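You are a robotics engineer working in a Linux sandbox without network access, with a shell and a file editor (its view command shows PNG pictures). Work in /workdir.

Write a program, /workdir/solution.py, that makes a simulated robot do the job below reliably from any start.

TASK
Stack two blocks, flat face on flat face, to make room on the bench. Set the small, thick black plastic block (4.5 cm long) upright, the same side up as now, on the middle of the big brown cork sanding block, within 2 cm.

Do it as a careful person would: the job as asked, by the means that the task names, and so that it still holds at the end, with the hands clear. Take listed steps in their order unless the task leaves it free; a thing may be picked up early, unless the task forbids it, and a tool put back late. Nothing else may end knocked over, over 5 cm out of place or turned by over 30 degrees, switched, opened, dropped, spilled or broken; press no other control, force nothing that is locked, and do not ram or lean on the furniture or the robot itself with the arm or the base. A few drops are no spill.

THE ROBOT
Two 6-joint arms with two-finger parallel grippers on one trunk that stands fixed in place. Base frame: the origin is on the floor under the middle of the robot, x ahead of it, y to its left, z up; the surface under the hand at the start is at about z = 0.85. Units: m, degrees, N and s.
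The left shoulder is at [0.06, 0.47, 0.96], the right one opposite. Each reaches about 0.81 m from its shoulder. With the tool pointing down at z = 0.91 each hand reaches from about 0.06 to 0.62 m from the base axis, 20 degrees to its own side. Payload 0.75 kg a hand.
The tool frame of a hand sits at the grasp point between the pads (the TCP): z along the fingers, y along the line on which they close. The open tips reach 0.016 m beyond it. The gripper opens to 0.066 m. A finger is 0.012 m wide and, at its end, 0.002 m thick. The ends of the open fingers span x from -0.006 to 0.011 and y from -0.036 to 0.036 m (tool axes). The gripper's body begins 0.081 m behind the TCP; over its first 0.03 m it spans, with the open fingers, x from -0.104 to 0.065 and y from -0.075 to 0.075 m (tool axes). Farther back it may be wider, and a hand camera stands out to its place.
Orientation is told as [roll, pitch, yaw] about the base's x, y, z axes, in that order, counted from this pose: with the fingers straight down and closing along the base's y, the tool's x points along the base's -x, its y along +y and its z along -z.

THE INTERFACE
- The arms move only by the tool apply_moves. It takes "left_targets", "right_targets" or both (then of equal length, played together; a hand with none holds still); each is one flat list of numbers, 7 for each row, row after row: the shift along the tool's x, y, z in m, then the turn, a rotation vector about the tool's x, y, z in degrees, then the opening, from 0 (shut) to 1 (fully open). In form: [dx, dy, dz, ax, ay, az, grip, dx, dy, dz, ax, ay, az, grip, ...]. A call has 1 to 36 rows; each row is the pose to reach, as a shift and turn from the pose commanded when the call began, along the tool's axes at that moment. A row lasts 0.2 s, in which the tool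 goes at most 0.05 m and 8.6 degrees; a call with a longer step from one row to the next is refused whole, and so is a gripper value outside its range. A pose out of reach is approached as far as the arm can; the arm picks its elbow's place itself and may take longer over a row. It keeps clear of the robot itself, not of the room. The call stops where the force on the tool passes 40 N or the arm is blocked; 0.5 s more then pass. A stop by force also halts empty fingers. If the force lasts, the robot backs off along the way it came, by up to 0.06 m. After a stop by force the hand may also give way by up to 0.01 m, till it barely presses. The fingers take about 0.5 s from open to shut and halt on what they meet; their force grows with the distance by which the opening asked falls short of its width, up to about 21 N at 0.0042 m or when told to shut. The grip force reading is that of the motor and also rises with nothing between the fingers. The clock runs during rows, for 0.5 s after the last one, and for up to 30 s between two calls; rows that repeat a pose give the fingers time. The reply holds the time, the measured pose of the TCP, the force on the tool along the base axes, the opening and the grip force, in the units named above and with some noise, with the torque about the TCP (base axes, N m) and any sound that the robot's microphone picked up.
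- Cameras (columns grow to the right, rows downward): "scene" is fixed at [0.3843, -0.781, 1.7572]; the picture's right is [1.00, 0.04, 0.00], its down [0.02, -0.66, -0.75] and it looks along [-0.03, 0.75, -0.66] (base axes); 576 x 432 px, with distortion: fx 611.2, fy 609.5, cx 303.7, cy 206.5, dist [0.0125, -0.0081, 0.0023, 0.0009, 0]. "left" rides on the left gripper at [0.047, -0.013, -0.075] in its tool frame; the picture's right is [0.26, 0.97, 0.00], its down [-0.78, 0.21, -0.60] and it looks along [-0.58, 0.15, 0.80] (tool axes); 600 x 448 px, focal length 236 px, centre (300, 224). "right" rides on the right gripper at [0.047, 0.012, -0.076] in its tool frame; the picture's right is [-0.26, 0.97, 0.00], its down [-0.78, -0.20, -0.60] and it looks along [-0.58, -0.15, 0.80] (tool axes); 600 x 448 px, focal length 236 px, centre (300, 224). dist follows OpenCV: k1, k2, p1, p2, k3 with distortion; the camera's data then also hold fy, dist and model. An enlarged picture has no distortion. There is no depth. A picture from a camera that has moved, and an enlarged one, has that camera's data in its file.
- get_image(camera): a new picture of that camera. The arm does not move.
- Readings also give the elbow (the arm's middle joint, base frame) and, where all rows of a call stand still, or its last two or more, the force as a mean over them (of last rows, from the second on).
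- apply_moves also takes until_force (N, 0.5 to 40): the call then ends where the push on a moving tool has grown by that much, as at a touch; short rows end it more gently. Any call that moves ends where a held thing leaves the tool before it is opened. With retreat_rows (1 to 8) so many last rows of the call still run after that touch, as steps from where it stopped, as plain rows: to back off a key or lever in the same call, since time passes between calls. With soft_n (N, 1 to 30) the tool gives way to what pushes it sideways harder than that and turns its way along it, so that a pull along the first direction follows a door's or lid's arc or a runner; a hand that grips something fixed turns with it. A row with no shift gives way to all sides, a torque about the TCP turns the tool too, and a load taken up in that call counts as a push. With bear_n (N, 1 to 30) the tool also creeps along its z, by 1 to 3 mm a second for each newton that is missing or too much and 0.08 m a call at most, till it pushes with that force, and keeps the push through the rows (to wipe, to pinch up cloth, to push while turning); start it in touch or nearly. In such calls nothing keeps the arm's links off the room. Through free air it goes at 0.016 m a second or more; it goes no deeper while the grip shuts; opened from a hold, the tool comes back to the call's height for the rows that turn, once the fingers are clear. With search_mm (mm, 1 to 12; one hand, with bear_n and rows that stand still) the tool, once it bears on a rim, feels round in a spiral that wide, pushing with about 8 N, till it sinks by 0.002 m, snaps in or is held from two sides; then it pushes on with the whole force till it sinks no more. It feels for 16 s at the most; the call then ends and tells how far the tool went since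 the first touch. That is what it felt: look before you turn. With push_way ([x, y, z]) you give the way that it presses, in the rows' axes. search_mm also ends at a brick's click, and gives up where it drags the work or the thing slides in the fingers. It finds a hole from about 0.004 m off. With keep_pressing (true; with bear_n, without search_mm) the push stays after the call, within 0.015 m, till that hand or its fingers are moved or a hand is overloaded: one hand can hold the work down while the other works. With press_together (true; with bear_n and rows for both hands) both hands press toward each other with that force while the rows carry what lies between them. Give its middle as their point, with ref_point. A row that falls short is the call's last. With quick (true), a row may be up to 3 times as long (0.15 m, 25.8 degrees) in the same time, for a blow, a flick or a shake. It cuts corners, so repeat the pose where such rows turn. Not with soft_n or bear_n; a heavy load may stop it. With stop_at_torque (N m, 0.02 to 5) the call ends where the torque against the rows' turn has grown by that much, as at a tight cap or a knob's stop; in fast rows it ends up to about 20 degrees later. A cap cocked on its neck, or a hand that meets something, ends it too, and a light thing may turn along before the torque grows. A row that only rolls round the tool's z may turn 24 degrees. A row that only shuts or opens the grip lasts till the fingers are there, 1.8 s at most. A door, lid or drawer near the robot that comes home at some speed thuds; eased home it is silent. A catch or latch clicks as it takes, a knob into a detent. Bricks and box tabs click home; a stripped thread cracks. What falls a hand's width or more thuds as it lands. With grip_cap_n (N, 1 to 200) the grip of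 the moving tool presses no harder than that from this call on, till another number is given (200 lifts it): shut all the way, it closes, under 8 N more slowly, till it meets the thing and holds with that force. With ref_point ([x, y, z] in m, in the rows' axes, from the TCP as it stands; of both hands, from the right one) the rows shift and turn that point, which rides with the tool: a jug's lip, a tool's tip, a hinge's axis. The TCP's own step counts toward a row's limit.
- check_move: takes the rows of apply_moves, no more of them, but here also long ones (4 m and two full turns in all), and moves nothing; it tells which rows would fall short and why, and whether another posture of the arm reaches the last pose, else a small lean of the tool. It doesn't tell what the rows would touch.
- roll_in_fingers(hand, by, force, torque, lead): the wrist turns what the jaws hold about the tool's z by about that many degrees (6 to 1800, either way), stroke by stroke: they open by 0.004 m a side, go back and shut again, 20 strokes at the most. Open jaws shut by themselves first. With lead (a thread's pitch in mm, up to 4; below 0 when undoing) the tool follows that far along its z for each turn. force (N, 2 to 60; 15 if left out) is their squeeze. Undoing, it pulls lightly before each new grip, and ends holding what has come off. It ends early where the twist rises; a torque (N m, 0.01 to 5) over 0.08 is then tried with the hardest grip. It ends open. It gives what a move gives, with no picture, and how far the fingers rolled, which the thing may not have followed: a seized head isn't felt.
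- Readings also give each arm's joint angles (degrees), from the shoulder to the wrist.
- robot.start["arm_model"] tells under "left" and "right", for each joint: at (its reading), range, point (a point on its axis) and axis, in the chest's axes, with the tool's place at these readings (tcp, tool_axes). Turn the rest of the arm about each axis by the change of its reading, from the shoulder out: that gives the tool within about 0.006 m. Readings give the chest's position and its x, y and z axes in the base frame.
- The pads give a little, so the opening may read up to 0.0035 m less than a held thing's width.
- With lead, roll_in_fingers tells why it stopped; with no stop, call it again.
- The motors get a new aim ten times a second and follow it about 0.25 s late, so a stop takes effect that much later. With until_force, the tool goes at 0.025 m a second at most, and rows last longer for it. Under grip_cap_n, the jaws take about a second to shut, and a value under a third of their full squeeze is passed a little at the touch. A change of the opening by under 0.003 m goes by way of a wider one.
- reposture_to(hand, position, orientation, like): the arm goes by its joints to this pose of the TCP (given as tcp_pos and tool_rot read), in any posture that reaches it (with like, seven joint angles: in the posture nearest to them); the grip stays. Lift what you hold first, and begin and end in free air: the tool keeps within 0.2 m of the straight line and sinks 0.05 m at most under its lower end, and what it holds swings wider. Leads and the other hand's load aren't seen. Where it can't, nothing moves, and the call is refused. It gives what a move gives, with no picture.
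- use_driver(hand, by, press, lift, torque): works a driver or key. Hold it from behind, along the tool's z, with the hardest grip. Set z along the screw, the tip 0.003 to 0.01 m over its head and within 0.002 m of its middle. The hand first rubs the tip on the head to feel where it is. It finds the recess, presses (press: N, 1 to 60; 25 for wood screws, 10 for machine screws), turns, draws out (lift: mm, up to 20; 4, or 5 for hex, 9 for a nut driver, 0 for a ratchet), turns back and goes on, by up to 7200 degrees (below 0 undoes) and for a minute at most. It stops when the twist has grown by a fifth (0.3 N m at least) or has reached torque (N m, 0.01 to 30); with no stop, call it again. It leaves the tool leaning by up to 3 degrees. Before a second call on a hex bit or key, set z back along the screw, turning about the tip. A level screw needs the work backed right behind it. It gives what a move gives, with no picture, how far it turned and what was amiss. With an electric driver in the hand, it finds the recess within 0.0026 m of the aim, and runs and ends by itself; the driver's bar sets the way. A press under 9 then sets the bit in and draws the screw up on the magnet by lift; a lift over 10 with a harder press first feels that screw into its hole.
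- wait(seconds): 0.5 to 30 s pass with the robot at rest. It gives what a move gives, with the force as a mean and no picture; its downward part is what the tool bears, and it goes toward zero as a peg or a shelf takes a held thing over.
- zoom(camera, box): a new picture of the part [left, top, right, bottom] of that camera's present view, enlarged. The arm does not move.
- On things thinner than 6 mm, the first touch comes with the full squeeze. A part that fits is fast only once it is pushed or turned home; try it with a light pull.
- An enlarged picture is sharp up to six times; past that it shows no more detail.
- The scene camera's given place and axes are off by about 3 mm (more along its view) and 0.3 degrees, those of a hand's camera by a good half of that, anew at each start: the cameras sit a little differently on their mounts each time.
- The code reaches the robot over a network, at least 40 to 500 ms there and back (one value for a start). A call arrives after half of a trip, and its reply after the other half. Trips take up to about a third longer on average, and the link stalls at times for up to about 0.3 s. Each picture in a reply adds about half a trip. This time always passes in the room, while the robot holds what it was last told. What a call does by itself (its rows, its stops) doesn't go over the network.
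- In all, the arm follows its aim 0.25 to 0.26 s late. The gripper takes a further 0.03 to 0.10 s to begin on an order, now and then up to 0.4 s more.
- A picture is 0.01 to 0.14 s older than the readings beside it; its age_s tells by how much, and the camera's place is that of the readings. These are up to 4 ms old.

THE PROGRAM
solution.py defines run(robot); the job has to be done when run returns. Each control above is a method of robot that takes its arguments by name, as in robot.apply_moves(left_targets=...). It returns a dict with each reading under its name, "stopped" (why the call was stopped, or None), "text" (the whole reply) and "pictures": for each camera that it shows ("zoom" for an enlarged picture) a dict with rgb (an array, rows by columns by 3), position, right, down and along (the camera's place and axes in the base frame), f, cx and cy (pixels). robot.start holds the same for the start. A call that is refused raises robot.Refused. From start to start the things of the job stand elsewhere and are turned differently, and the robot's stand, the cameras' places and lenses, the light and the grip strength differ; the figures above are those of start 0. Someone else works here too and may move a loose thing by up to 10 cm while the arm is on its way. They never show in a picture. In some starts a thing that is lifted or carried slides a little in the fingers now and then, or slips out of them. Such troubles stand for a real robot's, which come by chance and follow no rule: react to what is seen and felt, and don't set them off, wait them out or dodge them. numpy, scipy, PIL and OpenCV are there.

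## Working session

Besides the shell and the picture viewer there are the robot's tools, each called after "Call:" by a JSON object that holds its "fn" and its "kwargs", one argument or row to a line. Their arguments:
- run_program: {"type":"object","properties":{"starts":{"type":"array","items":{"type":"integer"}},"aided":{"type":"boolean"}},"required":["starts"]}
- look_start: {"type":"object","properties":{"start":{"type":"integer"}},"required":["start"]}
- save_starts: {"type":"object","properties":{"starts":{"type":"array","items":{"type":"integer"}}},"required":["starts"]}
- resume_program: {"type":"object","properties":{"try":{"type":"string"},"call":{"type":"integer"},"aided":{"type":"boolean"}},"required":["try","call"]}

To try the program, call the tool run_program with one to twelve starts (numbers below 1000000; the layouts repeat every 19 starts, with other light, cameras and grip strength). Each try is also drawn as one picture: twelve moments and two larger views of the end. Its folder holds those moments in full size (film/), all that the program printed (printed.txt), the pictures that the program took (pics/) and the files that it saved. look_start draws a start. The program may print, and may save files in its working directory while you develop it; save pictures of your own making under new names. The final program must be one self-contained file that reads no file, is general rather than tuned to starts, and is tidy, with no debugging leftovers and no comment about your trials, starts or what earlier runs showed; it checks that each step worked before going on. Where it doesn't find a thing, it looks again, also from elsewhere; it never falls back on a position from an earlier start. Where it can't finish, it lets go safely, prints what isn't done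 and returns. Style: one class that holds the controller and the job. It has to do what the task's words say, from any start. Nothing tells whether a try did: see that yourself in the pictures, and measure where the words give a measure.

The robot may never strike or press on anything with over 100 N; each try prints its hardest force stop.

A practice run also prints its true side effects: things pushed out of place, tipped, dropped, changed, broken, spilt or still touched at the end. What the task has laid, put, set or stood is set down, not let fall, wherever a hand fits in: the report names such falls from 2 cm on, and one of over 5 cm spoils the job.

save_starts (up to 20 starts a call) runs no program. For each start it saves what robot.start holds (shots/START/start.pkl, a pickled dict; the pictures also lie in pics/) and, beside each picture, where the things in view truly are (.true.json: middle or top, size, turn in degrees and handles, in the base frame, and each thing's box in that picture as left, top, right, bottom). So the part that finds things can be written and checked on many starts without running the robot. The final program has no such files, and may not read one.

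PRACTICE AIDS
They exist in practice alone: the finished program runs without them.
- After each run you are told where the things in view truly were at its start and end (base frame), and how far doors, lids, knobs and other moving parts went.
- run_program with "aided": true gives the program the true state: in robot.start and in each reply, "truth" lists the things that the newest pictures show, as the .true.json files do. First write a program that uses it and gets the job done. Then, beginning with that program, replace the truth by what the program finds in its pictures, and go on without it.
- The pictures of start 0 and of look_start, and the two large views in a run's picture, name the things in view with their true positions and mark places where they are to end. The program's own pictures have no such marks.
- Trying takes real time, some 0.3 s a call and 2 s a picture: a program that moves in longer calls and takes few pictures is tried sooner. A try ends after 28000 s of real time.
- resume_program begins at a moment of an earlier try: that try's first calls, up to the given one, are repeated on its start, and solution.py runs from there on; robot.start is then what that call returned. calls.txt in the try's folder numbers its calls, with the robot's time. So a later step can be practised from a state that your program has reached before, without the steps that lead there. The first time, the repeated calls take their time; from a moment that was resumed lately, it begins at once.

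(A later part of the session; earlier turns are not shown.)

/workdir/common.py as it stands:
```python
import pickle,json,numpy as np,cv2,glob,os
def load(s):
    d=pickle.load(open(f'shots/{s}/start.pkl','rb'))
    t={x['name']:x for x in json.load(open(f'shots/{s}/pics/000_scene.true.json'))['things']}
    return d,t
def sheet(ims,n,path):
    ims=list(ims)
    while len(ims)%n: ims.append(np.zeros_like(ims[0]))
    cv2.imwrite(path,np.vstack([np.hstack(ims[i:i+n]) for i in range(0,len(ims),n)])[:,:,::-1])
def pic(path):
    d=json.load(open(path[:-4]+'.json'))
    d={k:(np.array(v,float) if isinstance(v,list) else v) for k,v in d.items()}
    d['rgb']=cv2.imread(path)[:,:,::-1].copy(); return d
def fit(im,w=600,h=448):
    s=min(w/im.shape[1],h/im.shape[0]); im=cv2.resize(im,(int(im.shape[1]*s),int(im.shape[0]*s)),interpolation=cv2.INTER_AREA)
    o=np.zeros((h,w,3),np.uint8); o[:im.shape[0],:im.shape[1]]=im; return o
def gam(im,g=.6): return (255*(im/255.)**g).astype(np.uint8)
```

Call:
{"fn": "run_program", "kwargs": {
  "starts": [10,11,1],
  "aided": true
}}

```text
start 10: the program ran to its end; ended at 201 s after 95 calls; force stops 0; side effects: none; picture: runs/003_start10/film.png
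truly, at the start (base frame, m): droop block middle [0.459, -0.125, 0.858], turned -90.0 degrees; sanding block middle [0.52, 0.068, 0.865], turned -49.0 degrees; pliers handle middle [0.389, 0.342, 0.858], turned to 0.0 degrees (shut 0.0, open 32.0); pliers middle [0.396, 0.373, 0.857], turned -153.0 degrees; pack C connector middle [0.656, -0.061, 0.879], turned to -0.0 degrees (shut 0.0, open 40.0); battery pack middle [0.656, -0.047, 0.869], turned -90.0 degrees; charging lead plug middle [0.665, -0.173, 0.853], turned 0.0 degrees; hex driver middle [0.589, 0.317, 0.859], turned 1.0 degrees; front wheel middle [0.378, 0.503, 0.896], turned -86.0 degrees
truly, at the end (base frame, m): droop block middle [0.459, -0.125, 0.858], turned -90.0 degrees; sanding block middle [0.52, 0.068, 0.865], turned -49.0 degrees; hex driver middle [0.589, 0.317, 0.859], turned 1.0 degrees; model car middle [0.484, 0.619, 0.936], turned -90.0 degrees; steering wheel middle [0.666, -0.494, 1.002], turned to 0.0 degrees (shut 0.0, open 35.0)
truly, parts that move: pliers handle turns from 0 (shut) to 32 (open) degrees: 0 at the start, 0 to 0 on the way, 0 at the end; pack C connector turns from 0 (shut) to 40 (open) degrees: -0 at the start, -0 to -0 on the way, -0 at the end; left body post turns from -90 (shut) to 90 (open) degrees: -0 at the start, -0 to -0 on the way, -0 at the end; pack A connector turns from 0 (shut) to 40 (open) degrees: -0 at the start, -0 to -0 on the way, -0 at the end; left steering knuckle turns from -14 (shut) to 14 (open) degrees: 0 at the start, 0 to 0 on the way, 0 at the end; steering wheel turns from 0 (shut) to 35 (open) degrees: 0 at the start, 0 to 0 on the way, 0 at the end; right body post turns from -90 (shut) to 90 (open) degrees: -0 at the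 start, -0 to -0 on the way, -0 at the end; right front axle turns from 0 (shut) to 360 (open) degrees: -0 at the start, -0 to -0 on the way, -0 at the end
1.0 [0.2691 0.1097 1.0907] [0.2686, 0.1105, 1.0847] [0.8, 0.4, -0.1] None
5.2 [ 0.3208 -0.1502  1.0516] [0.3199, -0.1514, 1.0435] [-0.8, 0.8, 0.1] None

start 11: the program ran to its end; ended at 198 s after 95 calls; force stops 0; side effects: none; picture: runs/003_start11/film.png
truly, at the start (base frame, m): droop block middle [0.544, -0.116, 0.858], turned -90.0 degrees; sanding block middle [0.425, 0.109, 0.865], turned 88.0 degrees; pliers handle middle [0.339, 0.342, 0.858], turned to 0.0 degrees (shut 0.0, open 32.0); yellow-ringed spare front wheel middle [0.61, -0.6, 0.867], turned -90.0 degrees; truer switch middle [0.644, -0.696, 0.89], slid to 0.0 (shut 0.0, open 0.012); pliers middle [0.346, 0.373, 0.857], turned -153.0 degrees; truing lever middle [0.676, -0.747, 1.005], turned to -0.0 degrees (shut 0.0, open 28.0); steering wheel middle [0.616, -0.494, 1.002], turned to 0.0 degrees (shut 0.0, open 35.0); truer arbor middle [0.683, -0.77, 0.92], turned to -0.0 degrees (shut 0.0, open 360.0); hex driver middle [0.539, 0.317, 0.859], turned 1.0 degrees; steering trim knob middle [0.657, -0.482, 1.043], turned to -0.0 degrees (shut -90.0, open 90.0); tyre truer middle [0.7, -0.77, 0.91], turned -90.0 degrees; radio transmitter middle [0.66, -0.468, 0.966], turned -90.0 degrees; pack C connector middle [0.606, -0.061, 0.879], turned to -0.0 degrees (shut 0.0, open 40.0); battery pack middle [0.606, -0.047, 0.869], turned -90.0 degrees; front wheel middle [0.328, 0.503, 0.896], turned -86.0 degrees
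truly, at the end (base frame, m): droop block middle [0.544, -0.116, 0.858], turned -90.0 degrees; sanding block middle [0.425, 0.109, 0.865], turned 88.0 degrees; pliers middle [0.346, 0.373, 0.857], turned -153.0 degrees; front wheel middle [0.328, 0.503, 0.896], turned -86.0 degrees; pliers handle middle [0.339, 0.342, 0.858], turned to 0.0 degrees (shut 0.0, open 32.0); right front battery strap middle [0.349, 0.59, 0.895], turned -90.0 degrees; hex driver middle [0.539, 0.317, 0.859], turned 1.0 degrees; battery pack middle [0.338, 0.648, 0.9], turned -86.0 degrees; front wheel middle [0.531, 0.516, 0.896], turned 94.0 degrees; right rear battery strap middle [0.343, 0.683, 0.896], turned -90.0 degrees; model car middle [0.434, 0.619, 0.936], turned -90.0 degrees; left front battery strap middle [0.512, 0.605, 0.895], turned -90.0 degrees; steering wheel middle [0.616, -0.494, 1.002], turned to 0.0 degrees (shut 0.0, open 35.0); battery pack middle [0.508, 0.659, 0.897], turned -86.0 degrees; pack B connector middle [0.518, 0.651, 0.907], turned to -0.0 degrees (shut 0.0, open 40.0); steering trim knob middle [0.657, -0.482, 1.043], turned to -0.0 degrees (shut -90.0, open 90.0)
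truly, parts that move: pliers handle turns from 0 (shut) to 32 (open) degrees: 0 at the start, 0 to 0 on the way, 0 at the end; truer switch slides from 0 (shut) to 12 (open) mm: 0 at the start, 0 to 0 on the way, 0 at the end; truing lever turns from 0 (shut) to 28 (open) degrees: -0 at the start, -0 to -0 on the way, -0 at the end; steering wheel turns from 0 (shut) to 35 (open) degrees: 0 at the start, 0 to 0 on the way, 0 at the end; truer arbor turns from 0 (shut) to 360 (open) degrees: -0 at the start, -0 to -0 on the way, -0 at the end; steering trim knob turns from -90 (shut) to 90 (open) degrees: -0 at the start, -0 to -0 on the way, -0 at the end; pack C connector turns from 0 (shut) to 40 (open) degrees: -0 at the start, -0 to -0 on the way, -0 at the end; left body post turns from -90 (shut) to 90 (open) degrees: -0 at the start, -0 to -0 on the way, -0 at the end
1.1 [0.2701 0.1067 1.084 ] [0.2694, 0.1079, 1.0776] [0.9, 0.4, -0.1] None
5.3 [ 0.3246 -0.719   1.0395] [0.3241, -0.7192, 1.0243] [1.5, 1.7, -0.1] None

start 1: the program ran to its end; ended at 170 s after 95 calls; force stops 0; side effects: none; picture: runs/003_start1/film.png
truly, at the start (base frame, m): droop block middle [0.439, -0.037, 0.858], turned -90.0 degrees; sanding block middle [0.454, 0.053, 0.865], turned 58.0 degrees; pliers handle middle [0.289, 0.292, 0.858], turned to 0.0 degrees (shut 0.0, open 32.0); hex driver middle [0.489, 0.267, 0.859], turned 1.0 degrees; pliers middle [0.296, 0.323, 0.857], turned -153.0 degrees; nylon spacer middle [0.523, 0.214, 0.852], turned -86.0 degrees; pack C connector middle [0.556, -0.111, 0.879], turned to -0.0 degrees (shut 0.0, open 40.0); battery pack middle [0.556, -0.097, 0.869], turned -90.0 degrees; body clip middle [0.331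, 0.404, 0.914], turned -65.0 degrees; right body post middle [0.335, 0.405, 0.909], turned to -0.0 degrees (shut -90.0, open 90.0); charging lead plug middle [0.565, -0.223, 0.853], turned 0.0 degrees; hook and loop roll middle [0.618, 0.254, 0.856], turned -86.0 degrees; front wheel middle [0.278, 0.453, 0.896], turned -86.0 degrees; pack D connector middle [0.656, -0.111, 0.879], turned to -0.0 degrees (shut 0.0, open 40.0); battery pack middle [0.656, -0.097, 0.869], turned -90.0 degrees; black charging lead middle [0.626, -0.308, 0.854]
truly, at the end (base frame, m): droop block middle [0.439, -0.037, 0.858], turned -90.0 degrees; sanding block middle [0.454, 0.053, 0.865], turned 58.0 degrees; pliers middle [0.296, 0.323, 0.857], turned -153.0 degrees; pliers handle middle [0.289, 0.292, 0.858], turned to 0.0 degrees (shut 0.0, open 32.0); model car middle [0.384, 0.569, 0.936], turned -90.0 degrees; hex driver middle [0.489, 0.267, 0.859], turned 1.0 degrees; steering wheel middle [0.565, -0.544, 1.002], turned to 0.0 degrees (shut 0.0, open 35.0); transmitter power switch middle [0.607, -0.483, 1.042], slid to 0.0 (shut 0.0, open 0.008); nylon spacer middle [0.523, 0.214, 0.852], turned -86.0 degrees; steering trim knob middle [0.607, -0.532, 1.043], turned to -0.0 degrees (shut -90.0, open 90.0); throttle trigger middle [0.61, -0.491, 0.951], turned to -0.0 degrees (shut 0.0, open 24.0); radio transmitter middle [0.61, -0.518, 0.966], turned -90.0 degrees; work mat middle [0.539, 0.605, 0.851], turned -90.0 degrees; charging lead plug middle [0.565, -0.223, 0.853], turned 0.0 degrees; hook and loop roll middle [0.618, 0.254, 0.856], turned -86.0 degrees
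truly, parts that move: pliers handle turns from 0 (shut) to 32 (open) degrees: 0 at the start, 0 to 0 on the way, 0 at the end; pack C connector turns from 0 (shut) to 40 (open) degrees: -0 at the start, -0 to -0 on the way, -0 at the end; right body post turns from -90 (shut) to 90 (open) degrees: -0 at the start, -0 to -0 on the way, -0 at the end; pack D connector turns from 0 (shut) to 40 (open) degrees: -0 at the start, -0 to -0 on the way, -0 at the end; left body post turns from -90 (shut) to 90 (open) degrees: -0 at the start, -0 to -0 on the way, -0 at the end; left steering knuckle turns from -14 (shut) to 14 (open) degrees: 0 at the start, 0 to 0 on the way, 0 at the end; charger mode switch slides from 0 (shut) to 14 (open) mm: 0 at the start, 0 to 0 on the way, 0 at the end; charger start key slides from 0 (shut) to 2 (open) mm: -0 at the start, -0 to -0 on the way, -0 at the end
0.9 [0.333  0.1206 1.0505] [0.3323, 0.1213, 1.0424] [0.7, 0.5, -0.1] None
4.6 [ 0.3197 -0.1524  1.0504] [0.3187, -0.1533, 1.0411] [-1.0, 0.7, 0.1] None
```

```bash
cd /workdir; ls runs/003_start1/pics/*.png | xargs -n1 basename | tr '\n' ' '; cat > kin.py <<'E'
import numpy as np
from scipy.spatial.transform import Rotation as Rot
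D=np.diag([-1.,1,-1])
def pose(r,h): return np.array(r[h+'_tcp_pos']),Rot.from_euler('xyz',r[h+'_tool_rot'],degrees=True).as_matrix()@D
J=[0,1,3,4,5,6]
def fk(m,q):
    R=np.eye(3); t=np.array([0,0,.96]); ax=[];pt=[]
    for k,j in enumerate(J):
        a=np.array(m['axis'][j]); p=np.array(m['point'][j])
        ax.append(R@a); pt.append(R@p+t)
        r=Rot.from_rotvec(a*(q[k]-np.radians(m['at'][j]))).as_matrix()
        t=t+R@(p-r@p); R=R@r
    p=R@m['tcp']+t; Rt=R@np.array(m['tool_axes']).T
    return p,Rt,np.vstack([np.cross(ax,p-np.array(pt)).T,np.array(ax).T])
def ik(m,q,p,R):
    for i in range(30):
        p1,R1,Jc=fk(m,q); e=np.r_[p-p1,Rot.from_matrix(R@R1.T).as_rotvec()]
        q=q+np.linalg.solve(Jc.T@Jc+1e-6*np.eye(6),Jc.T@e)
        if np.abs(e).max()<1e-6: break
    return q
E
python -c "
from kin import *
import pickle
np.set_printoptions(precision=2,suppress=True,linewidth=200)
for s in (10,11,1):
  L=pickle.load(open(f'runs/003_start{s}/log.pkl','rb'))
  for h in ('left','right'):
    m=L['model'][h]; prev=None; X=[]
    for e in L['log']:
        if e['h']!=h: continue
        qr=np.radians(np.array(e['r'][h+'_joint angles'])[J]); qm=ik(m,qr,*pose(e['r'],h)); qc=ik(m,qr,*e['cmd'])
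        dq=np.degrees(qc-prev) if prev is not None else np.zeros(6); prev=qc
        rr=np.linalg.norm(e['cmd'][0][:2]-m['point'][0][:2])
        if s==10 and h=='right' and len(X)>8: print(e['kind'],'%.2f'%rr,'dq',dq.round(0),'e',np.degrees(qc-qm))
        X.append(np.r_[dq,np.degrees(qc-qm)])
    X=np.array(X)
    print(s,h,' '.join('j%d +%.2f(%.2f) %.2f(%.2f)|'%(j,X[X[:,j]>5,6+j].mean(),X[X[:,j]>5,6+j].std(),X[X[:,j]<-5,6+j].mean(),X[X[:,j]<-5,6+j].std()) for j in range(6)))
"
```

```text
000_left.png 000_right.png 000_scene.png 006_scene.png 007_zoom.png 008_zoom.png 010_left.png 013_zoom.png 015_zoom.png 019_left.png 022_left.png 026_left.png 029_left.png 065_right.png 068_zoom.png 070_zoom.png 074_right.png 075_zoom.png 078_right.png 079_zoom.png 083_right.png 084_zoom.png 087_right.png 088_zoom.png 10 left j0 +0.25(0.18) -0.19(0.18)| j1 +-0.24(0.33) -2.03(0.61)| j2 +0.01(0.21) -0.96(0.57)| j3 +0.31(0.11) -0.36(0.21)| j4 +0.32(0.42) 0.12(0.32)| j5 +0.32(0.19) -0.26(0.23)|
move 0.50 dq [  1.   8. -30.  23.  36.  -9.] e [ 1.57  0.48 -3.   -1.96 -2.09 -1.02]
move 0.62 dq [ 11.   4.   7.   5. -41. -60.] e [ 1.41  0.45 -1.65 -2.51 -3.12 -1.28]
wait 0.62 dq [-0. -0.  0.  0. -0. -0.] e [ 1.34  0.36 -1.73 -2.54 -2.95 -1.22]
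wait 0.62 dq [ 0.  0. -0. -0.  0.  0.] e [ 1.31  0.34 -1.93 -2.59 -2.75 -1.11]
move 0.52 dq [ -2. -14.  19.  -7.   7.  18.] e [ 0.99 -2.45  0.38 -3.39 -4.04 -0.07]
move 0.52 dq [  6.   2.  -1. -18.   1.  45.] e [ 1.24 -0.56 -0.84 -4.61 -3.69  1.68]
move 0.51 dq [-28.   8. -28.  20.  34. -39.] e [ 1.35  0.29 -3.53 -1.31 -2.   -1.04]
move 0.49 dq [ 19.  -8.  23. -10. -19.  42.] e [ 1.43 -2.13 -0.46 -3.19 -3.96  0.52]
wait 0.49 dq [ 0.  0.  0.  0. -0.  0.] e [ 1.37 -2.06 -0.57 -3.1  -3.88  0.43]
wait 0.49 dq [-0.  0. -0.  0.  0. -0.] e [ 1.34 -1.9  -0.74 -3.07 -3.73  0.39]
move 0.52 dq [ 8.  6. -9. -4.  3.  7.] e [ 1.46  0.   -0.52 -3.94 -3.87  0.49]
move 0.49 dq [-22.  -9.  12.  18.  -6. -84.] e [ 1.24 -1.38 -2.06 -1.65 -3.19 -1.35]
move 0.54 dq [-11.  -3.   4.  14. -20. -14.] e [ 1.16 -1.66 -1.93  0.71 -3.57 -2.37]
move 0.55 dq [ 25.  10. -18. -44.  21.  95.] e [ 1.37 -0.35 -1.02 -3.56 -3.09  0.94]
wait 0.55 dq [ 0. -0.  0. -0. -0.  0.] e [ 1.37 -0.64 -0.43 -3.61 -3.55  0.98]
wait 0.55 dq [-0. -0. -0.  0.  0. -0.] e [ 1.31 -0.7  -0.33 -3.52 -3.56  0.92]
move 0.61 dq [ -8.   5.  -7.  27. -13. -63.] e [ 1.15  0.05 -2.31 -1.42 -2.94 -1.44]
move 0.54 dq [  1. -15.  24. -22.  -8.  40.] e [ 1.34 -2.4  -0.4  -3.47 -4.01  1.14]
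move 0.53 dq [ -7.  16. -27.  20.  36. -11.] e [ 1.25  0.96 -4.47 -1.64 -1.37 -1.19]
move 0.50 dq [ -5. -17.  24.   9. -20. -51.] e [ 1.33 -2.08 -1.07 -0.81 -4.03 -1.77]
wait 0.50 dq [ 0. -0.  0.  0. -0. -0.] e [ 1.38 -2.02 -1.17 -0.92 -4.02 -1.68]
wait 0.50 dq [-0.  0. -0.  0.  0. -0.] e [ 1.41 -1.85 -1.38 -0.96 -3.89 -1.62]
move 0.51 dq [  9.  -1.   8. -25. -13.  62.] e [ 1.25 -0.6  -0.95 -3.28 -4.09  0.95]
move 0.21 dq [-23. -43.  25.  18.  41. -15.] e [-0.04 -2.69  3.49 -0.37 -6.47 -2.2 ]
10 right j0 +1.09(0.65) 0.82(0.59)| j1 +0.81(0.93) -1.87(0.57)| j2 +-0.33(1.48) -2.67(1.27)| j3 +-1.16(0.80) -10.03(18.21)| j4 +-2.98(1.55) -3.23(1.69)| j5 +6.70(17.20) -1.30(0.57)|
11 left j0 +0.11(0.09) -0.31(0.20)| j1 +-0.11(0.18) -2.00(0.49)| j2 +0.15(0.13) -1.20(0.30)| j3 +0.44(0.16) -0.27(0.25)| j4 +0.37(0.24) -0.32(0.36)| j5 +0.08(0.24) -0.45(0.22)|
11 right j0 +1.15(0.73) 1.07(0.36)| j1 +1.08(0.78) -1.07(0.81)| j2 +-0.84(2.14) -3.05(1.31)| j3 +-1.27(0.83) -9.73(19.95)| j4 +-2.62(1.75) -2.73(1.72)| j5 +5.43(17.37) -1.38(0.55)|
1 left j0 +0.16(0.04) -0.18(0.36)| j1 +0.09(0.25) -2.19(0.47)| j2 +-0.38(0.69) 0.30(4.38)| j3 +0.14(0.32) -0.54(0.28)| j4 +-0.07(1.97) -0.07(0.53)| j5 +0.83(1.03) 0.00(0.48)|
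1 right j0 +1.16(0.51) 0.79(0.48)| j1 +1.14(0.80) -1.61(0.35)| j2 +-0.01(1.93) -3.26(0.67)| j3 +-1.59(0.83) -11.57(20.61)| j4 +-3.06(1.37) -3.30(1.92)| j5 +7.63(19.62) -0.85(0.55)|
```

```bash
cd /workdir; python -c "
from kin import *
import pickle
np.set_printoptions(precision=1,suppress=True,linewidth=200)
for s in (10,):
  L=pickle.load(open(f'runs/003_start{s}/log.pkl','rb'))
  for h in ('left','right'):
    n=0
    for e in L['log']:
        if e['h']!=h: continue
        n+=1
        if n>13: break
        p,R=pose(e['r'],h)
        print(h[0],e['r']['time'],e['cmd'][0]*1000,(p-e['cmd'][0])*1000,Rot.from_matrix(R@e['cmd'][1].T).as_rotvec(degrees=True),e['r'][h+'_joint angles'],[k for k in e['r'] if not k.startswith(('left','right','chest','time','truth','stopped'))])
"
python -c "
from common import *
fs=['1/pics/006_scene','1/pics/010_left','1/pics/065_right','1/pics/013_zoom','1/pics/015_zoom','1/pics/007_zoom','1/pics/022_left','1/pics/026_left','11/pics/006_scene']
sheet([fit(gam(pic(f'runs/003_start{f}.png')['rgb'],.75)) for f in fs],3,'view/a.png')"
```

```text
l 1.0 [ 269.1  109.7 1090.7] [-0.5  0.8 -6. ] [ 0.8  0.4 -0.1] [59.9, 12.2, 0.0, 69.4, 0.0, 99.3, 59.8] []
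l 4.0 [ 250.  380. 1080.] [ 1.9 -3.5 -4.7] [ 0.4  0.9 -0.2] [26.0, -26.8, 0.0, 112.9, 0.0, 94.9, 25.7] []
l 13.4 [ 350.  200. 1050.] [-0.1  4.4 -6.8] [ 0.6  1.2 -0.1] [69.1, 15.8, 0.0, 97.6, -63.2, 98.5, 117.6] []
l 17.5 [380.  80. 950.] [-1.8  2.1 -6.9] [0.7 0.  0.1] [50.8, 31.3, 0.0, 66.9, -0.4, 82.4, 50.9] []
l 21.7 [380.  80. 950.] [-1.   1.  -8.3] [0.8 0.6 0.5] [50.7, 31.9, 0.0, 66.0, 0.0, 83.0, -38.8] []
l 26.2 [477.7  68.  985.6] [-0.8  2.1 -8.9] [ 0.7  0.8 -0.5] [50.1, 35.6, 0.0, 56.3, -19.5, 73.4, 52.7] []
l 30.6 [487.6  95.2 985.6] [ -1.1  -0.9 -24.9] [1.7 1.9 0.2] [41.6, 28.7, 0.0, 70.7, -0.9, 58.2, 2.1] []
l 34.1 [503.8  81.6 940.3] [-4.8  2.3 -9.4] [0.9 1.1 0.1] [41.5, 32.7, 0.0, 70.1, -0.7, 53.7, 1.9] []
l 38.4 [498.9  68.  940.3] [-1.1  1.9 -8.6] [ 0.6  1.1 -0.2] [48.4, 40.3, 0.0, 56.5, -19.3, 68.4, 52.8] []
l 42.5 [ 380.   80. 1000.] [  1.1   1.6 -23.1] [ 1.9  1.1 -0. ] [50.6, 32.5, 0.0, 58.4, -0.3, 91.3, 50.5] []
l 44.5 [309.2  18.1 972.3] [ -0.9   0.8 -22.2] [2.3 1.6 0.5] [63.3, 31.0, 0.0, 66.2, -5.4, 79.5, 44.4] []
l 46.4 [309.2  18.1 972.3] [ -1.    0.5 -22. ] [2.2 1.5 0.4] [63.3, 31.0, 0.0, 66.3, -5.5, 79.4, 44.4] []
l 50.4 [309.2  18.1 972.3] [ -1.3   0.7 -21.6] [2.1 1.5 0.4] [63.3, 30.9, 0.0, 66.3, -5.5, 79.4, 44.4] []
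r 5.2 [ 320.8 -150.2 1051.6] [-0.9 -1.2 -8.1] [-0.8  0.8  0.1] [50.7, 10.9, 0.0, 79.2, 0.1, 91.1, 50.6] []
r 8.0 [ 250. -380. 1080.] [ 2.4  2.5 -3.1] [-0.4  1.   0.1] [25.6, -26.7, 0.0, 112.5, 0.1, 95.3, 25.4] []
r 108.5 [ 350. -200. 1050.] [ -6.3 -10.7   2.5] [-1.2  4.7 -2.7] [46.3, -24.6, 0.0, 138.7, -86.1, 7.4, 91.6] []
r 112.6 [380. -80. 950.] [-12.8 -18.  -10.3] [-2.2  4.5 -1.8] [49.6, 30.2, 0.0, 69.5, 2.1, 84.9, 51.1] []
r 116.9 [380. -80. 950.] [-11.7 -17.5 -10.1] [-2.3  5.  -2.7] [49.4, 30.8, 0.0, 68.5, 2.4, 85.7, -38.2] []
r 121.3 [ 416.7 -125.   978.6] [-10.2 -19.2 -25.5] [-3.5  6.5 -2.3] [50.2, 19.0, 0.0, 86.8, -18.3, 66.4, 57.8] []
r 126.3 [ 426.6 -152.2  978.6] [-14.1 -16.3 -23.7] [-3.4  6.1 -2.3] [40.4, 11.5, 0.0, 97.5, 0.4, 53.0, 2.7] []
r 130.5 [ 442.8 -138.6  933.3] [-16.5 -19.9  -5.5] [-1.8  4.7 -2.2] [40.1, 15.2, 0.0, 98.0, 0.9, 46.5, 2.1] []
r 135.5 [ 437.9 -125.   933.3] [-14.5 -21.7 -13.1] [-2.1  5.3 -2.2] [48.3, 21.7, 0.0, 89.6, -19.2, 59.0, 58.6] []
r 140.1 [ 380.  -80. 1000.] [ -6.2 -17.8 -10.7] [-2.3  4.5 -2.5] [49.1, 30.3, 0.0, 59.9, 2.0, 94.4, 51.6] []
r 143.3 [337.4  79.8 952.9] [ -1.  -17.2 -10.7] [-2.4  4.8 -2.6] [60.7, 34.3, 0.0, 65.8, 7.1, 54.5, -7.8] []
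r 145.2 [337.4  79.8 952.9] [ -1.6 -16.7 -11.9] [-2.4  4.8 -2.5] [60.7, 34.5, 0.0, 65.8, 7.2, 54.4, -7.9] []
r 149.2 [337.4  79.8 952.9] [ -2.1 -16.6 -13.1] [-2.4  4.8 -2.4] [60.8, 34.5, 0.0, 65.9, 7.2, 54.3, -7.9] []
```

View /workdir/view/a.png

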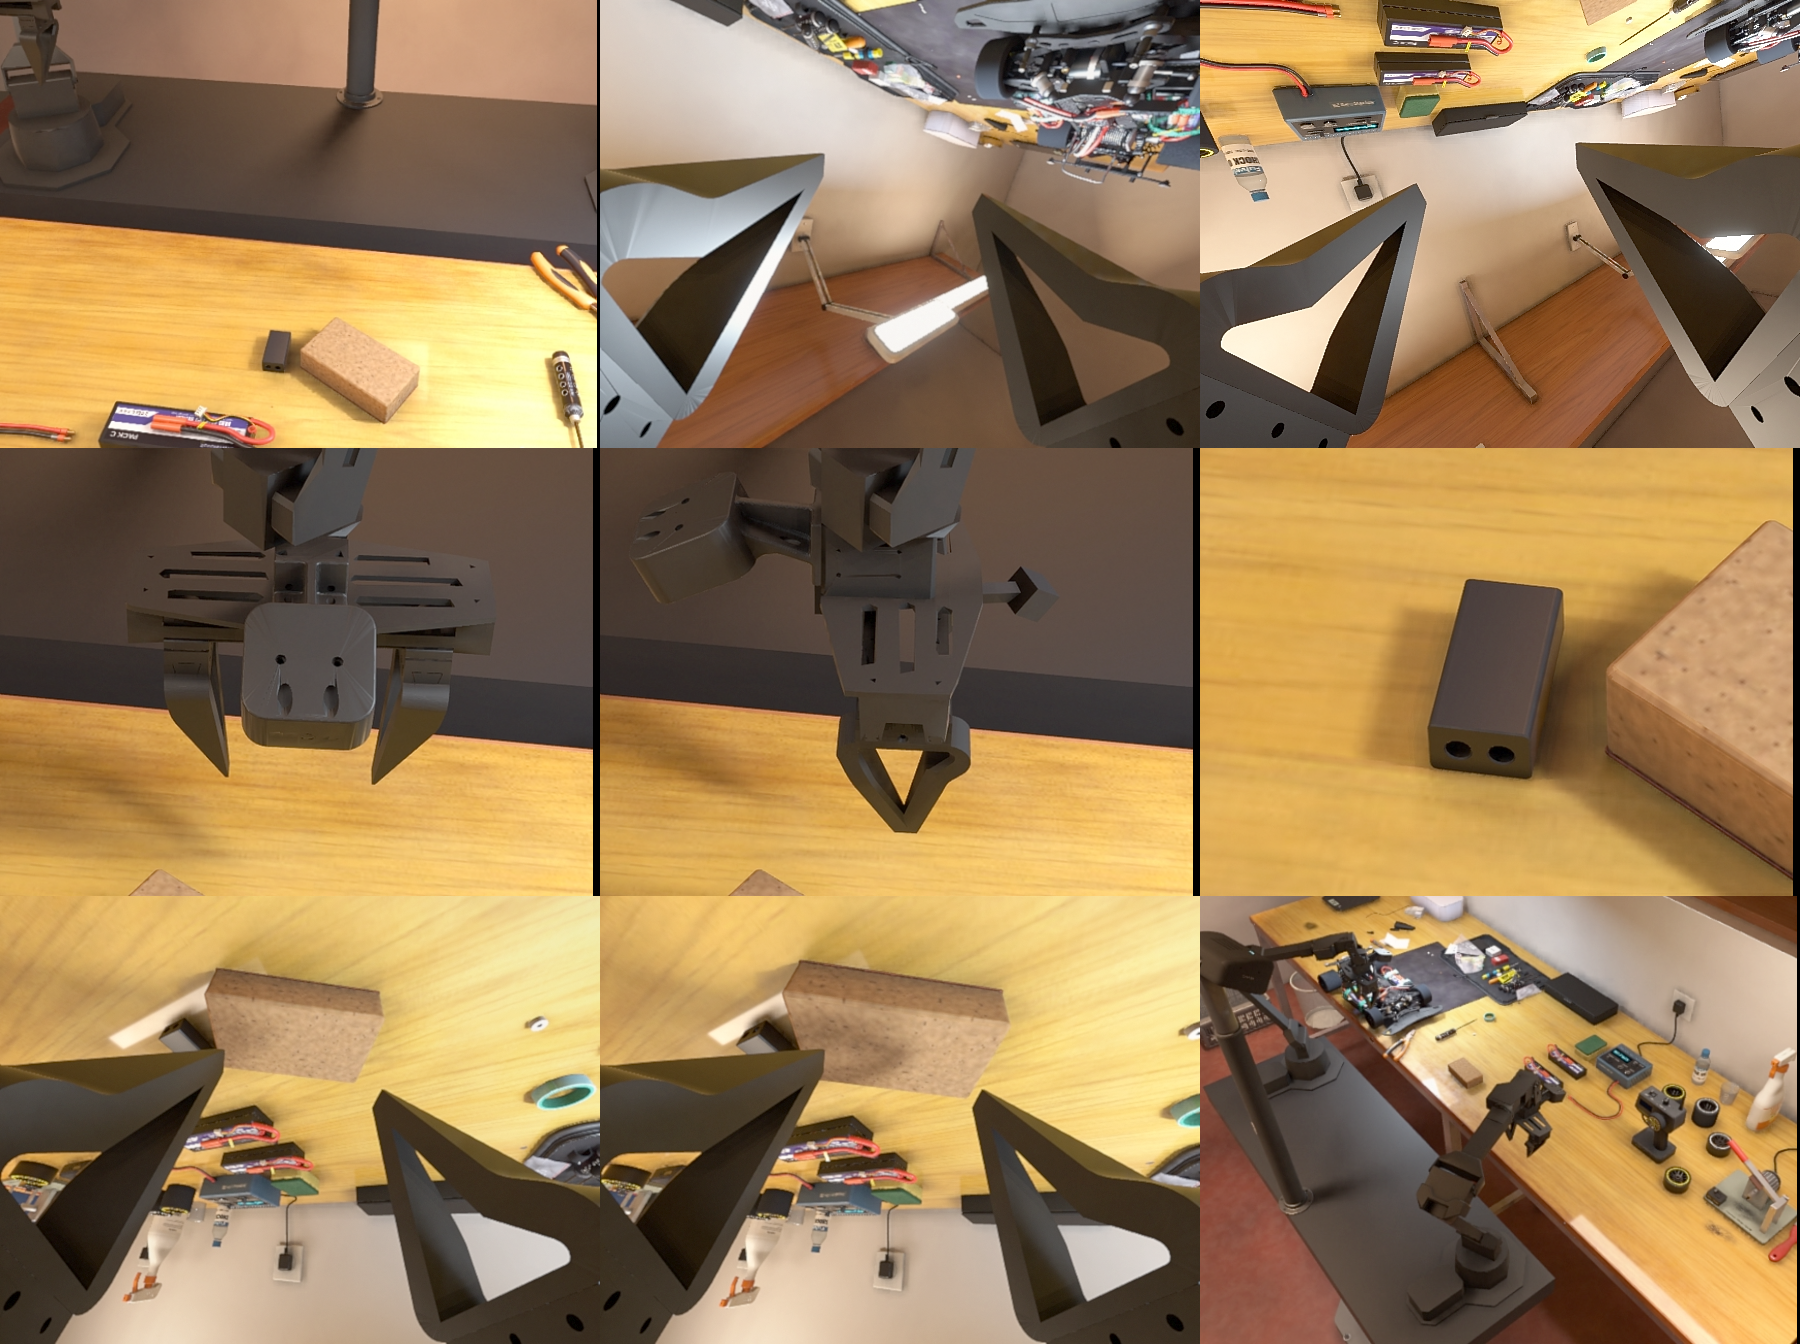

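```bash
cd /workdir; cat > feat.py <<'E'
from common import *
def proj(p,P):
    d=P-p['position']; z=d@p['along']; return np.stack([p['cx']+p['f']*(d@p['right'])/z,p['cy']+p['f']*(d@p['down'])/z],-1)
def hsv(x):
    r,g,b=np.moveaxis(x.astype(np.float32),-1,0); return (g-b)/np.maximum(r-b,8),(r-b)/(r+5),r
ims=[]
for s in range(19):
    d,t=load(s); p=d['pictures']['scene']; im=cv2.GaussianBlur(p['rgb'],(0,0),1.5)
    def at(P):
        u,v=proj(p,np.array(P)).round().astype(int); x=im[min(v,431),min(u,575)]; return '%.2f %.2f %3d'%hsv(x)
    b,c=np.array(t['droop block']['centre']),np.array(t['sanding block']['centre'])
    print(s,'cork',at(c+[0,0,.015]),'| wood',at(c+[0,.12,-.015]),'| wood2',at(b+[0,-.05,-.008]),'| blk',at(b+[0,0,.008]))
    if s in (1,4,5,6,8,9,12,13):
        h,sa,r=hsv(cv2.GaussianBlur(p['rgb'],(0,0),.8))
        o=cv2.applyColorMap((np.clip(h,0,1)*255).astype(np.uint8),cv2.COLORMAP_TURBO)[:,:,::-1].copy(); o[(r*sa<25)]=0
        ims.append(fit(o,440,330))
sheet(ims,4,'view/a.png')
E
python feat.py
```

```text
0 cork 0.50 0.42 179 | wood 0.71 0.39 228 | wood2 0.60 0.57 208 | blk -1.12 -0.15  92
1 cork 0.47 0.49 237 | wood 0.99 0.41 255 | wood2 0.60 0.71 253 | blk 0.24 0.27  73
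2 cork 0.47 0.49 178 | wood 0.67 0.51 232 | wood2 0.56 0.68 200 | blk -0.12 0.03  60
3 cork 0.52 0.42 182 | wood 0.68 0.48 241 | wood2 0.56 0.68 177 | blk 0.25 0.14  53
4 cork 0.53 0.44 196 | wood 0.77 0.44 246 | wood2 0.59 0.61 230 | blk 0.35 0.30  62
5 cork 0.52 0.42 187 | wood 0.80 0.42 235 | wood2 0.63 0.66 220 | blk -0.12 0.05  56
6 cork 0.49 0.44 194 | wood 0.75 0.41 253 | wood2 0.53 0.71 153 | blk 0.00 0.06  42
7 cork 0.46 0.44 208 | wood 0.77 0.45 243 | wood2 0.62 0.70 238 | blk 0.17 0.24  71
8 cork 0.47 0.46 194 | wood 0.69 0.53 247 | wood2 0.52 0.75 185 | blk 0.27 0.20  51
9 cork 0.48 0.47 172 | wood 0.12 0.13  40 | wood2 0.57 0.35 231 | blk 0.39 0.19 113
10 cork 0.48 0.45 175 | wood 0.67 0.61 225 | wood2 0.59 0.66 176 | blk 0.00 0.10  46
11 cork 0.49 0.48 176 | wood 0.66 0.46 240 | wood2 0.59 0.67 204 | blk 0.33 0.20  54
12 cork 0.51 0.44 169 | wood 0.73 0.58 224 | wood2 0.62 0.65 189 | blk 0.25 0.11  61
13 cork 0.47 0.47 214 | wood 0.73 0.39 197 | wood2 0.58 0.59 246 | blk -0.50 -0.02 117
14 cork 0.51 0.44 190 | wood 0.69 0.56 240 | wood2 0.60 0.74 202 | blk 0.12 0.16  46
15 cork 0.46 0.37 212 | wood 1.44 0.04 246 | wood2 0.56 0.50 217 | blk -2.62 -0.23 136
16 cork 0.48 0.44 228 | wood 0.92 0.30 255 | wood2 0.62 0.66 245 | blk -0.25 0.08  70
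17 cork 0.48 0.46 188 | wood 0.68 0.37 240 | wood2 0.50 0.69 181 | blk -0.38 0.02  54
18 cork 0.49 0.45 167 | wood 0.64 0.63 213 | wood2 0.62 0.67 198 | blk 0.22 0.17  47
```

View /workdir/view/a.png

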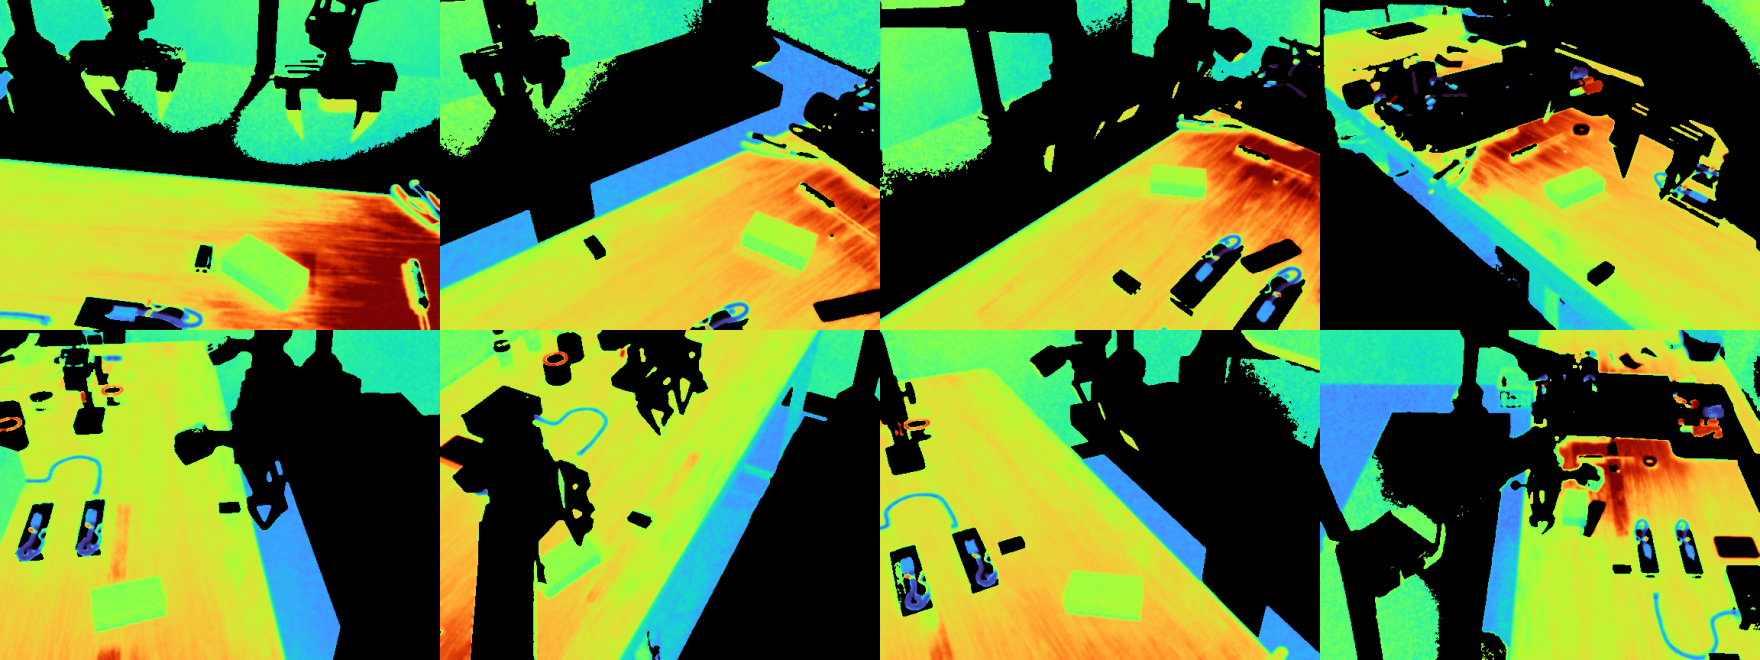

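```bash
cd /workdir; cat > vis.py <<'E'
import cv2, numpy as np
from scipy.spatial.transform import Rotation
from scipy import ndimage
BLOCK=np.array([.045,.024,.016]); CORK=np.array([.110,.062,.030]); BEVEL=.001
def frame(position=(0,0,0),turn=(0,0,0)):
    T=np.eye(4); T[:3,:3]=Rotation.from_rotvec(turn).as_matrix(); T[:3,3]=position; return T
def project(view,points):
    ray=points-view['position']
    depth=np.maximum(ray@view['along'],1e-3)
    x,y=ray@view['right']/depth,ray@view['down']/depth
    if view.get('dist') is not None:
        k1,k2,p1,p2,k3=view['dist']; rr=np.minimum(x*x+y*y,1.)
        s=1+rr*(k1+rr*(k2+rr*k3))
        x,y=x*s+2*p1*x*y+p2*(rr+2*x*x),y*s+p1*(rr+2*y*y)+2*p2*x*y
    return view['cx']+view['f']*x,view['cy']+view.get('fy',view['f'])*y
def sample(view,layer,points):
    u,v=project(view,points)
    return ndimage.map_coordinates(layer,[v-.5,u-.5],order=1,cval=np.nan)
def analyse(pic):
    view=dict(pic)
    r,g,b=cv2.split(cv2.GaussianBlur(pic['rgb'].astype(np.float32),(0,0),.8)+6)
    hue=(g-b)/np.maximum(r-b,8); sat=(r-b)/r
    yellow=np.log(g/b)-1.5*np.log(r/g)
    warm=2*r-b
    wood=(yellow>.15)&(r>110)
    warm/=np.median(warm[wood]) if wood.mean()>.02 else 320
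    dark=warm<.5
    cork=(hue>.28)&(hue<.68)&(sat>.22)&(yellow<.12)&(warm>.25)
    view['block']=(np.clip(warm,.25,.9),dark.astype(np.float32))
    view['cork']=(np.minimum(yellow,.35)+.5*np.log(g),cork.astype(np.float32))
    view['hidden']=((warm<.42)&~(cork&(sat>.55)&(hue<.5))).astype(np.float32)
    return view
def outline(size,poses,eye,count):
    axes=np.eye(3); half=size/2-BEVEL
    along,first,second=(np.array(x) for x in zip(*[(axes[a],s*axes[a-1],t*axes[a-2]) for a in range(3) for s in(-1,1) for t in(-1,1)]))
    R,t=poses[:,:3,:3],poses[:,:3,3]
    eye=np.einsum('nji,nj->ni',R,eye-t)
    rim=(eye@first.T>np.abs(first)@half)!=(eye@second.T>np.abs(second)@half)
    middle=(first+second)*half
    ray=middle-eye[:,None]
    normal=np.cross(along,ray/np.linalg.norm(ray,axis=-1,keepdims=True))
    slant=np.linalg.norm(normal,axis=-1)+1e-9
    normal*=(np.sign((normal*middle).sum(-1))/slant)[...,None]
    spread=(np.arange(count)+.5)/count*1.8-.9
    pts=(middle+BEVEL*normal)[:,:,None]+(along*half)[:,None]*spread[:,None]
    w=rim*slant*(along@size)
    pts=pts.reshape(len(poses),-1,3)@R.transpose(0,2,1)+t[:,None]
    normal=np.repeat(normal@R.transpose(0,2,1),count,1); w=np.repeat(w,count,1)
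    return pts,normal,w/w.sum(1,keepdims=True)
def search(view,kind,size,plane,radius,keep=4):
    """plane: frame whose origin lies on the supporting surface"""
    shade,member=view[kind]
    margin=.0035 if kind=='block' else .007
    g=np.arange(-radius,radius+1e-6,margin); xy=np.stack(np.meshgrid(g,g),-1).reshape(-1,2)
    xy=xy[np.hypot(*xy.T)<=radius]
    R=plane[:3,:3]
    c=np.c_[xy,np.full(len(xy),size[2]/2)]@R.T+plane[:3,3]
    c=c[sample(view,member,c)>.5] if kind=='block' else c[sample(view,np.maximum(member,view['hidden']),c)>.5]
    a=np.arange(12)*np.pi/6; ring=np.c_[np.cos(a),np.sin(a),0*a]@R.T
    c=c[(sample(view,member,c[:,None]+ring*.35*size[:2].min())>.5).mean(1)>.3]
    c=c[(sample(view,np.maximum(member,view['hidden']),c[:,None]+ring*.9*size.max())<.5).mean(1)>.2]
    if not len(c): return []
    best=np.full(len(c),-9.); poses=np.tile(np.eye(4),(len(c),1,1)); poses[:,:3,3]=c; out=poses.copy()
    for yaw in np.arange(15)*np.pi/15:
        poses[:,:3,:3]=R@frame(turn=(0,0,yaw))[:3,:3]
        p,n,w=outline(size,poses,view['position'],3)
        inner,outer=p-margin*n,p+margin*n
        step=np.clip((sample(view,shade,outer)-sample(view,shade,inner))/.25,0,1)
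        own=sample(view,member,inner)
        deep=(inner+c[:,None])/2
        wrong=1-sample(view,np.maximum(member,view['hidden']),deep)
        s=np.nansum(w*step*own,1)-np.nansum(w*wrong,1)
        better=s>best; best[better]=s[better]; out[better]=poses[better]
    res=[]
    while len(res)<keep and best.max()>.15:
        i=best.argmax(); res.append((best[i],out[i])); best[np.linalg.norm(c-c[i],axis=1)<.3*size.max()]=-9
    return res
def refine(view,kind,size,pose,pivot,spread,windows=(.006,.004,.003,.002,.0015,.0015),dbg=None):
    shade,member=view[kind]
    local=np.linalg.inv(pivot)@pose; x=np.zeros(6); spread=np.asarray(spread,float)
    pixel=(pose[:3,3]-view['position'])@view['along']/view['f']
    gap=max(.0004,1.5*pixel); noise=.0002+.3*pixel
    for window in windows:
        p,n,w=(a[0] for a in outline(size,pose[None],view['position'],14))
        p,n,w=p[w>0],n[w>0],w[w>0]
        t=np.linspace(-1,1,61)*max(window,2.5*pixel)
        line=p[:,None]+n[:,None]*t[:,None]; d=gap*n[:,None]
        rise=np.nan_to_num(sample(view,shade,line+d)-sample(view,shade,line-d))
        ok=(sample(view,member,line-2*d)>.5)&(sample(view,view['hidden'],line+2.5*d)<.5)
        k=(rise*ok*(1-.3*np.abs(t/t[-1]))).argmax(1); rows=np.arange(len(p))
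        peak=rise[rows,k]; found=ok[rows,k]&(peak>.08)
        ridge=np.maximum(rise-.6*peak[:,None],0)*(np.abs(t-t[k][:,None])<2*gap)+1e-12
        off=ridge@t/ridge.sum(1)
        Rp=pivot[:3,:3]; arm=(p-pivot[:3,3])@Rp-x[:3]; nl=n@Rp
        J=np.c_[nl,np.cross(arm,nl)]; dx=np.zeros(6)
        scale=max(window/4,1.5*noise)
        for _ in range(5):
            wt=found*w*25/noise**2/(1+((off-J@dx)/scale)**2)**(2 if _ else 1)
            H=J.T@(J*wt[:,None])+np.diag(spread**-2.)
            dx=np.linalg.solve(H,J.T@(wt*off)-x/spread**2)
        x+=dx; pose=pivot@frame(x[:3],x[3:])@local
    good=found&(np.abs(off-J@dx)<.0005+pixel)
    covered=~(sample(view,view['hidden'],p+n*3*gap)<.5)&~good
    if dbg is not None: dbg.update(p=p+n*(J@dx)[:,None],e=p+n*off[:,None],good=good,found=found,x=x,sd=np.sqrt(np.diag(np.linalg.inv(H))),mean=(off-J@dx)[good].mean() if good.any() else 0,covered=covered)
    return pose,w@good,w@covered
def draw(view,dbg,im=None):
    im=view['rgb'].copy() if im is None else im
    for P,g,c in zip(dbg['p'],dbg['good'],dbg['covered']):
        u,v=project(view,P)
        if abs(u)<5000 and abs(v)<5000: cv2.circle(im,(int(u),int(v)),1,(0,255,0) if g else (0,120,255) if c else (255,0,255),-1)
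    return im
def yaw(T): return np.degrees(np.arctan2(T[1,0],T[0,0]))
E
cat > t1.py <<'E'
from common import *
from vis import *
import time
np.set_printoptions(precision=1,suppress=True,linewidth=200)
for s in range(19):
    d,t=load(s); v=analyse(d['pictures']['scene']); line=f'{s:2d}'
    for kind,size,name in (('block',BLOCK,'droop block'),('cork',CORK,'sanding block')):
        t0=time.time(); C=search(v,kind,size,frame((.42,0,.85)),.4); t1=time.time()-t0
        for i,(sc,T) in enumerate(C[:2]):
            T,g,c=refine(v,kind,size,T,frame(T[:3,3]),[1,1,1e-4,1e-3,1e-3,1])
            if i==0: line+=' || %.1fs %.2f g%.2f c%.2f %s %.1f'%(t1,sc,g,c,(T[:2,3]-t[name]['centre'][:2])*1000,(yaw(T)-t[name]['yaw']+(90 if kind=='cork' else 0))%180-90)
            else: line+=' (2nd %.2f g%.2f)'%(sc,g)
    print(line)
E
python t1.py
```

```text
 0 || 1.0s 0.98 g1.00 c0.00 [-1.9  0.3] 0.1 (2nd 0.76 g0.61) || 0.2s 0.98 g1.00 c0.00 [-1.9 -0.9] 0.3 (2nd 0.50 g0.61)
 1 || 0.5s 0.83 g0.80 c0.04 [1.7 0.5] 0.5 (2nd 0.57 g0.46) || 0.1s 0.95 g0.90 c0.02 [2.  0.6] 0.4 (2nd 0.48 g0.43)
 2 || 0.7s 1.00 g1.00 c0.00 [-1.1  1.8] -0.1 (2nd 0.72 g0.70) || 0.2s 1.00 g0.97 c0.00 [-1.   0.4] -0.3 (2nd 0.60 g0.42)
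 3 || 0.8s 1.00 g1.00 c0.00 [-4.9  1.3] 0.1 (2nd 0.56 g0.48) || 0.1s 0.91 g0.97 c0.00 [-4.5 -0.9] -0.6 (2nd 0.38 g0.46)
 4 || 0.5s 1.00 g1.00 c0.00 [ 0.1 -4.9] 0.3 (2nd 0.85 g0.47) || 0.1s 0.99 g1.00 c0.00 [ 1.6 -7. ] -0.7 (2nd 0.38 g0.40)
 5 || 0.7s 1.00 g1.00 c0.00 [2.4 0.4] 0.3 (2nd 0.77 g0.61) || 0.1s 0.98 g0.99 c0.00 [ 2.4 -1.6] -0.4 (2nd 0.46 g0.51)
 6 || 1.1s 0.99 g0.90 c0.00 [-1.1 -3.8] -0.8 (2nd 0.72 g0.39) || 0.2s 1.00 g1.00 c0.00 [-3.2 -5.1] 0.2 (2nd 0.56 g0.32)
 7 || 0.4s 1.00 g1.00 c0.00 [ 1.7 -2.9] 1.1 (2nd 0.56 g0.48) || 0.1s 0.85 g0.98 c0.00 [ 2.5 -4.3] -0.2 (2nd 0.41 g0.37)
 8 || 0.8s 1.00 g1.00 c0.00 [2.2 2. ] -0.2 (2nd 0.63 g0.48) || 0.1s 1.00 g0.77 c0.00 [-2.   0.9] -0.1 (2nd 0.41 g0.44)
 9 || 0.9s 1.00 g1.00 c0.00 [-3.3  4.3] 0.0 (2nd 0.64 g0.53) || 0.2s 0.71 g0.71 c0.26 [-4.2  1.9] 0.4 (2nd 0.52 g0.32)
10 || 0.5s 1.00 g1.00 c0.00 [ -1.  -11.5] 0.4 (2nd 0.49 g0.44) || 0.2s 1.00 g0.81 c0.00 [-0.1 -5.3] 0.4 (2nd 0.47 g0.24)
11 || 1.1s 0.90 g0.95 c0.05 [-4.6 -1.3] -0.3 (2nd 0.69 g0.72) || 0.2s 1.00 g1.00 c0.00 [-5.8 -2.6] -1.5 (2nd 0.62 g0.59)
12 || 0.5s 1.00 g1.00 c0.00 [-6.7 -5.8] -0.4 (2nd 0.64 g0.65) || 0.1s 1.00 g0.91 c0.00 [-4.5 -3.6] -0.1 (2nd 0.34 g0.44)
13 || 1.0s 1.00 g1.00 c0.00 [ 3.  -3.8] 0.0 (2nd 0.78 g0.69) || 0.2s 0.99 g0.88 c0.00 [ 3.1 -6. ] -1.4 (2nd 0.58 g0.28)
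14 || 0.5s 1.00 g1.00 c0.00 [-0.   1.2] 0.6 (2nd 0.54 g0.35) || 0.1s 0.98 g0.94 c0.00 [ 2.5 -0.9] -0.1 (2nd 0.43 g0.52)
15 || 0.4s 1.00 g0.93 c0.00 [ 2.8 -5.9] -0.3 (2nd 0.66 g0.41) || 0.1s 1.00 g1.00 c0.00 [ 3.5 -7.9] -0.0 (2nd 0.59 g0.51)
16 || 0.4s 1.00 g1.00 c0.00 [-1.8 -2.2] -1.2 (2nd 0.61 g0.52) || 0.1s 1.00 g1.00 c0.00 [-1.7 -3.5] -0.1 (2nd 0.49 g1.00)
17 || 0.4s 1.00 g1.00 c0.00 [-6.3 -2.2] -0.0 (2nd 0.61 g0.62) || 0.1s 0.95 g1.00 c0.00 [-4.8 -2.4] 0.2 (2nd 0.47 g0.35)
18 || 0.5s 1.00 g1.00 c0.00 [1.4 8.5] -1.0 (2nd 0.70 g0.43) || 0.1s 0.60 g0.63 c0.25 [3.8 8.9] -0.2 (2nd 0.31 g0.23)
```

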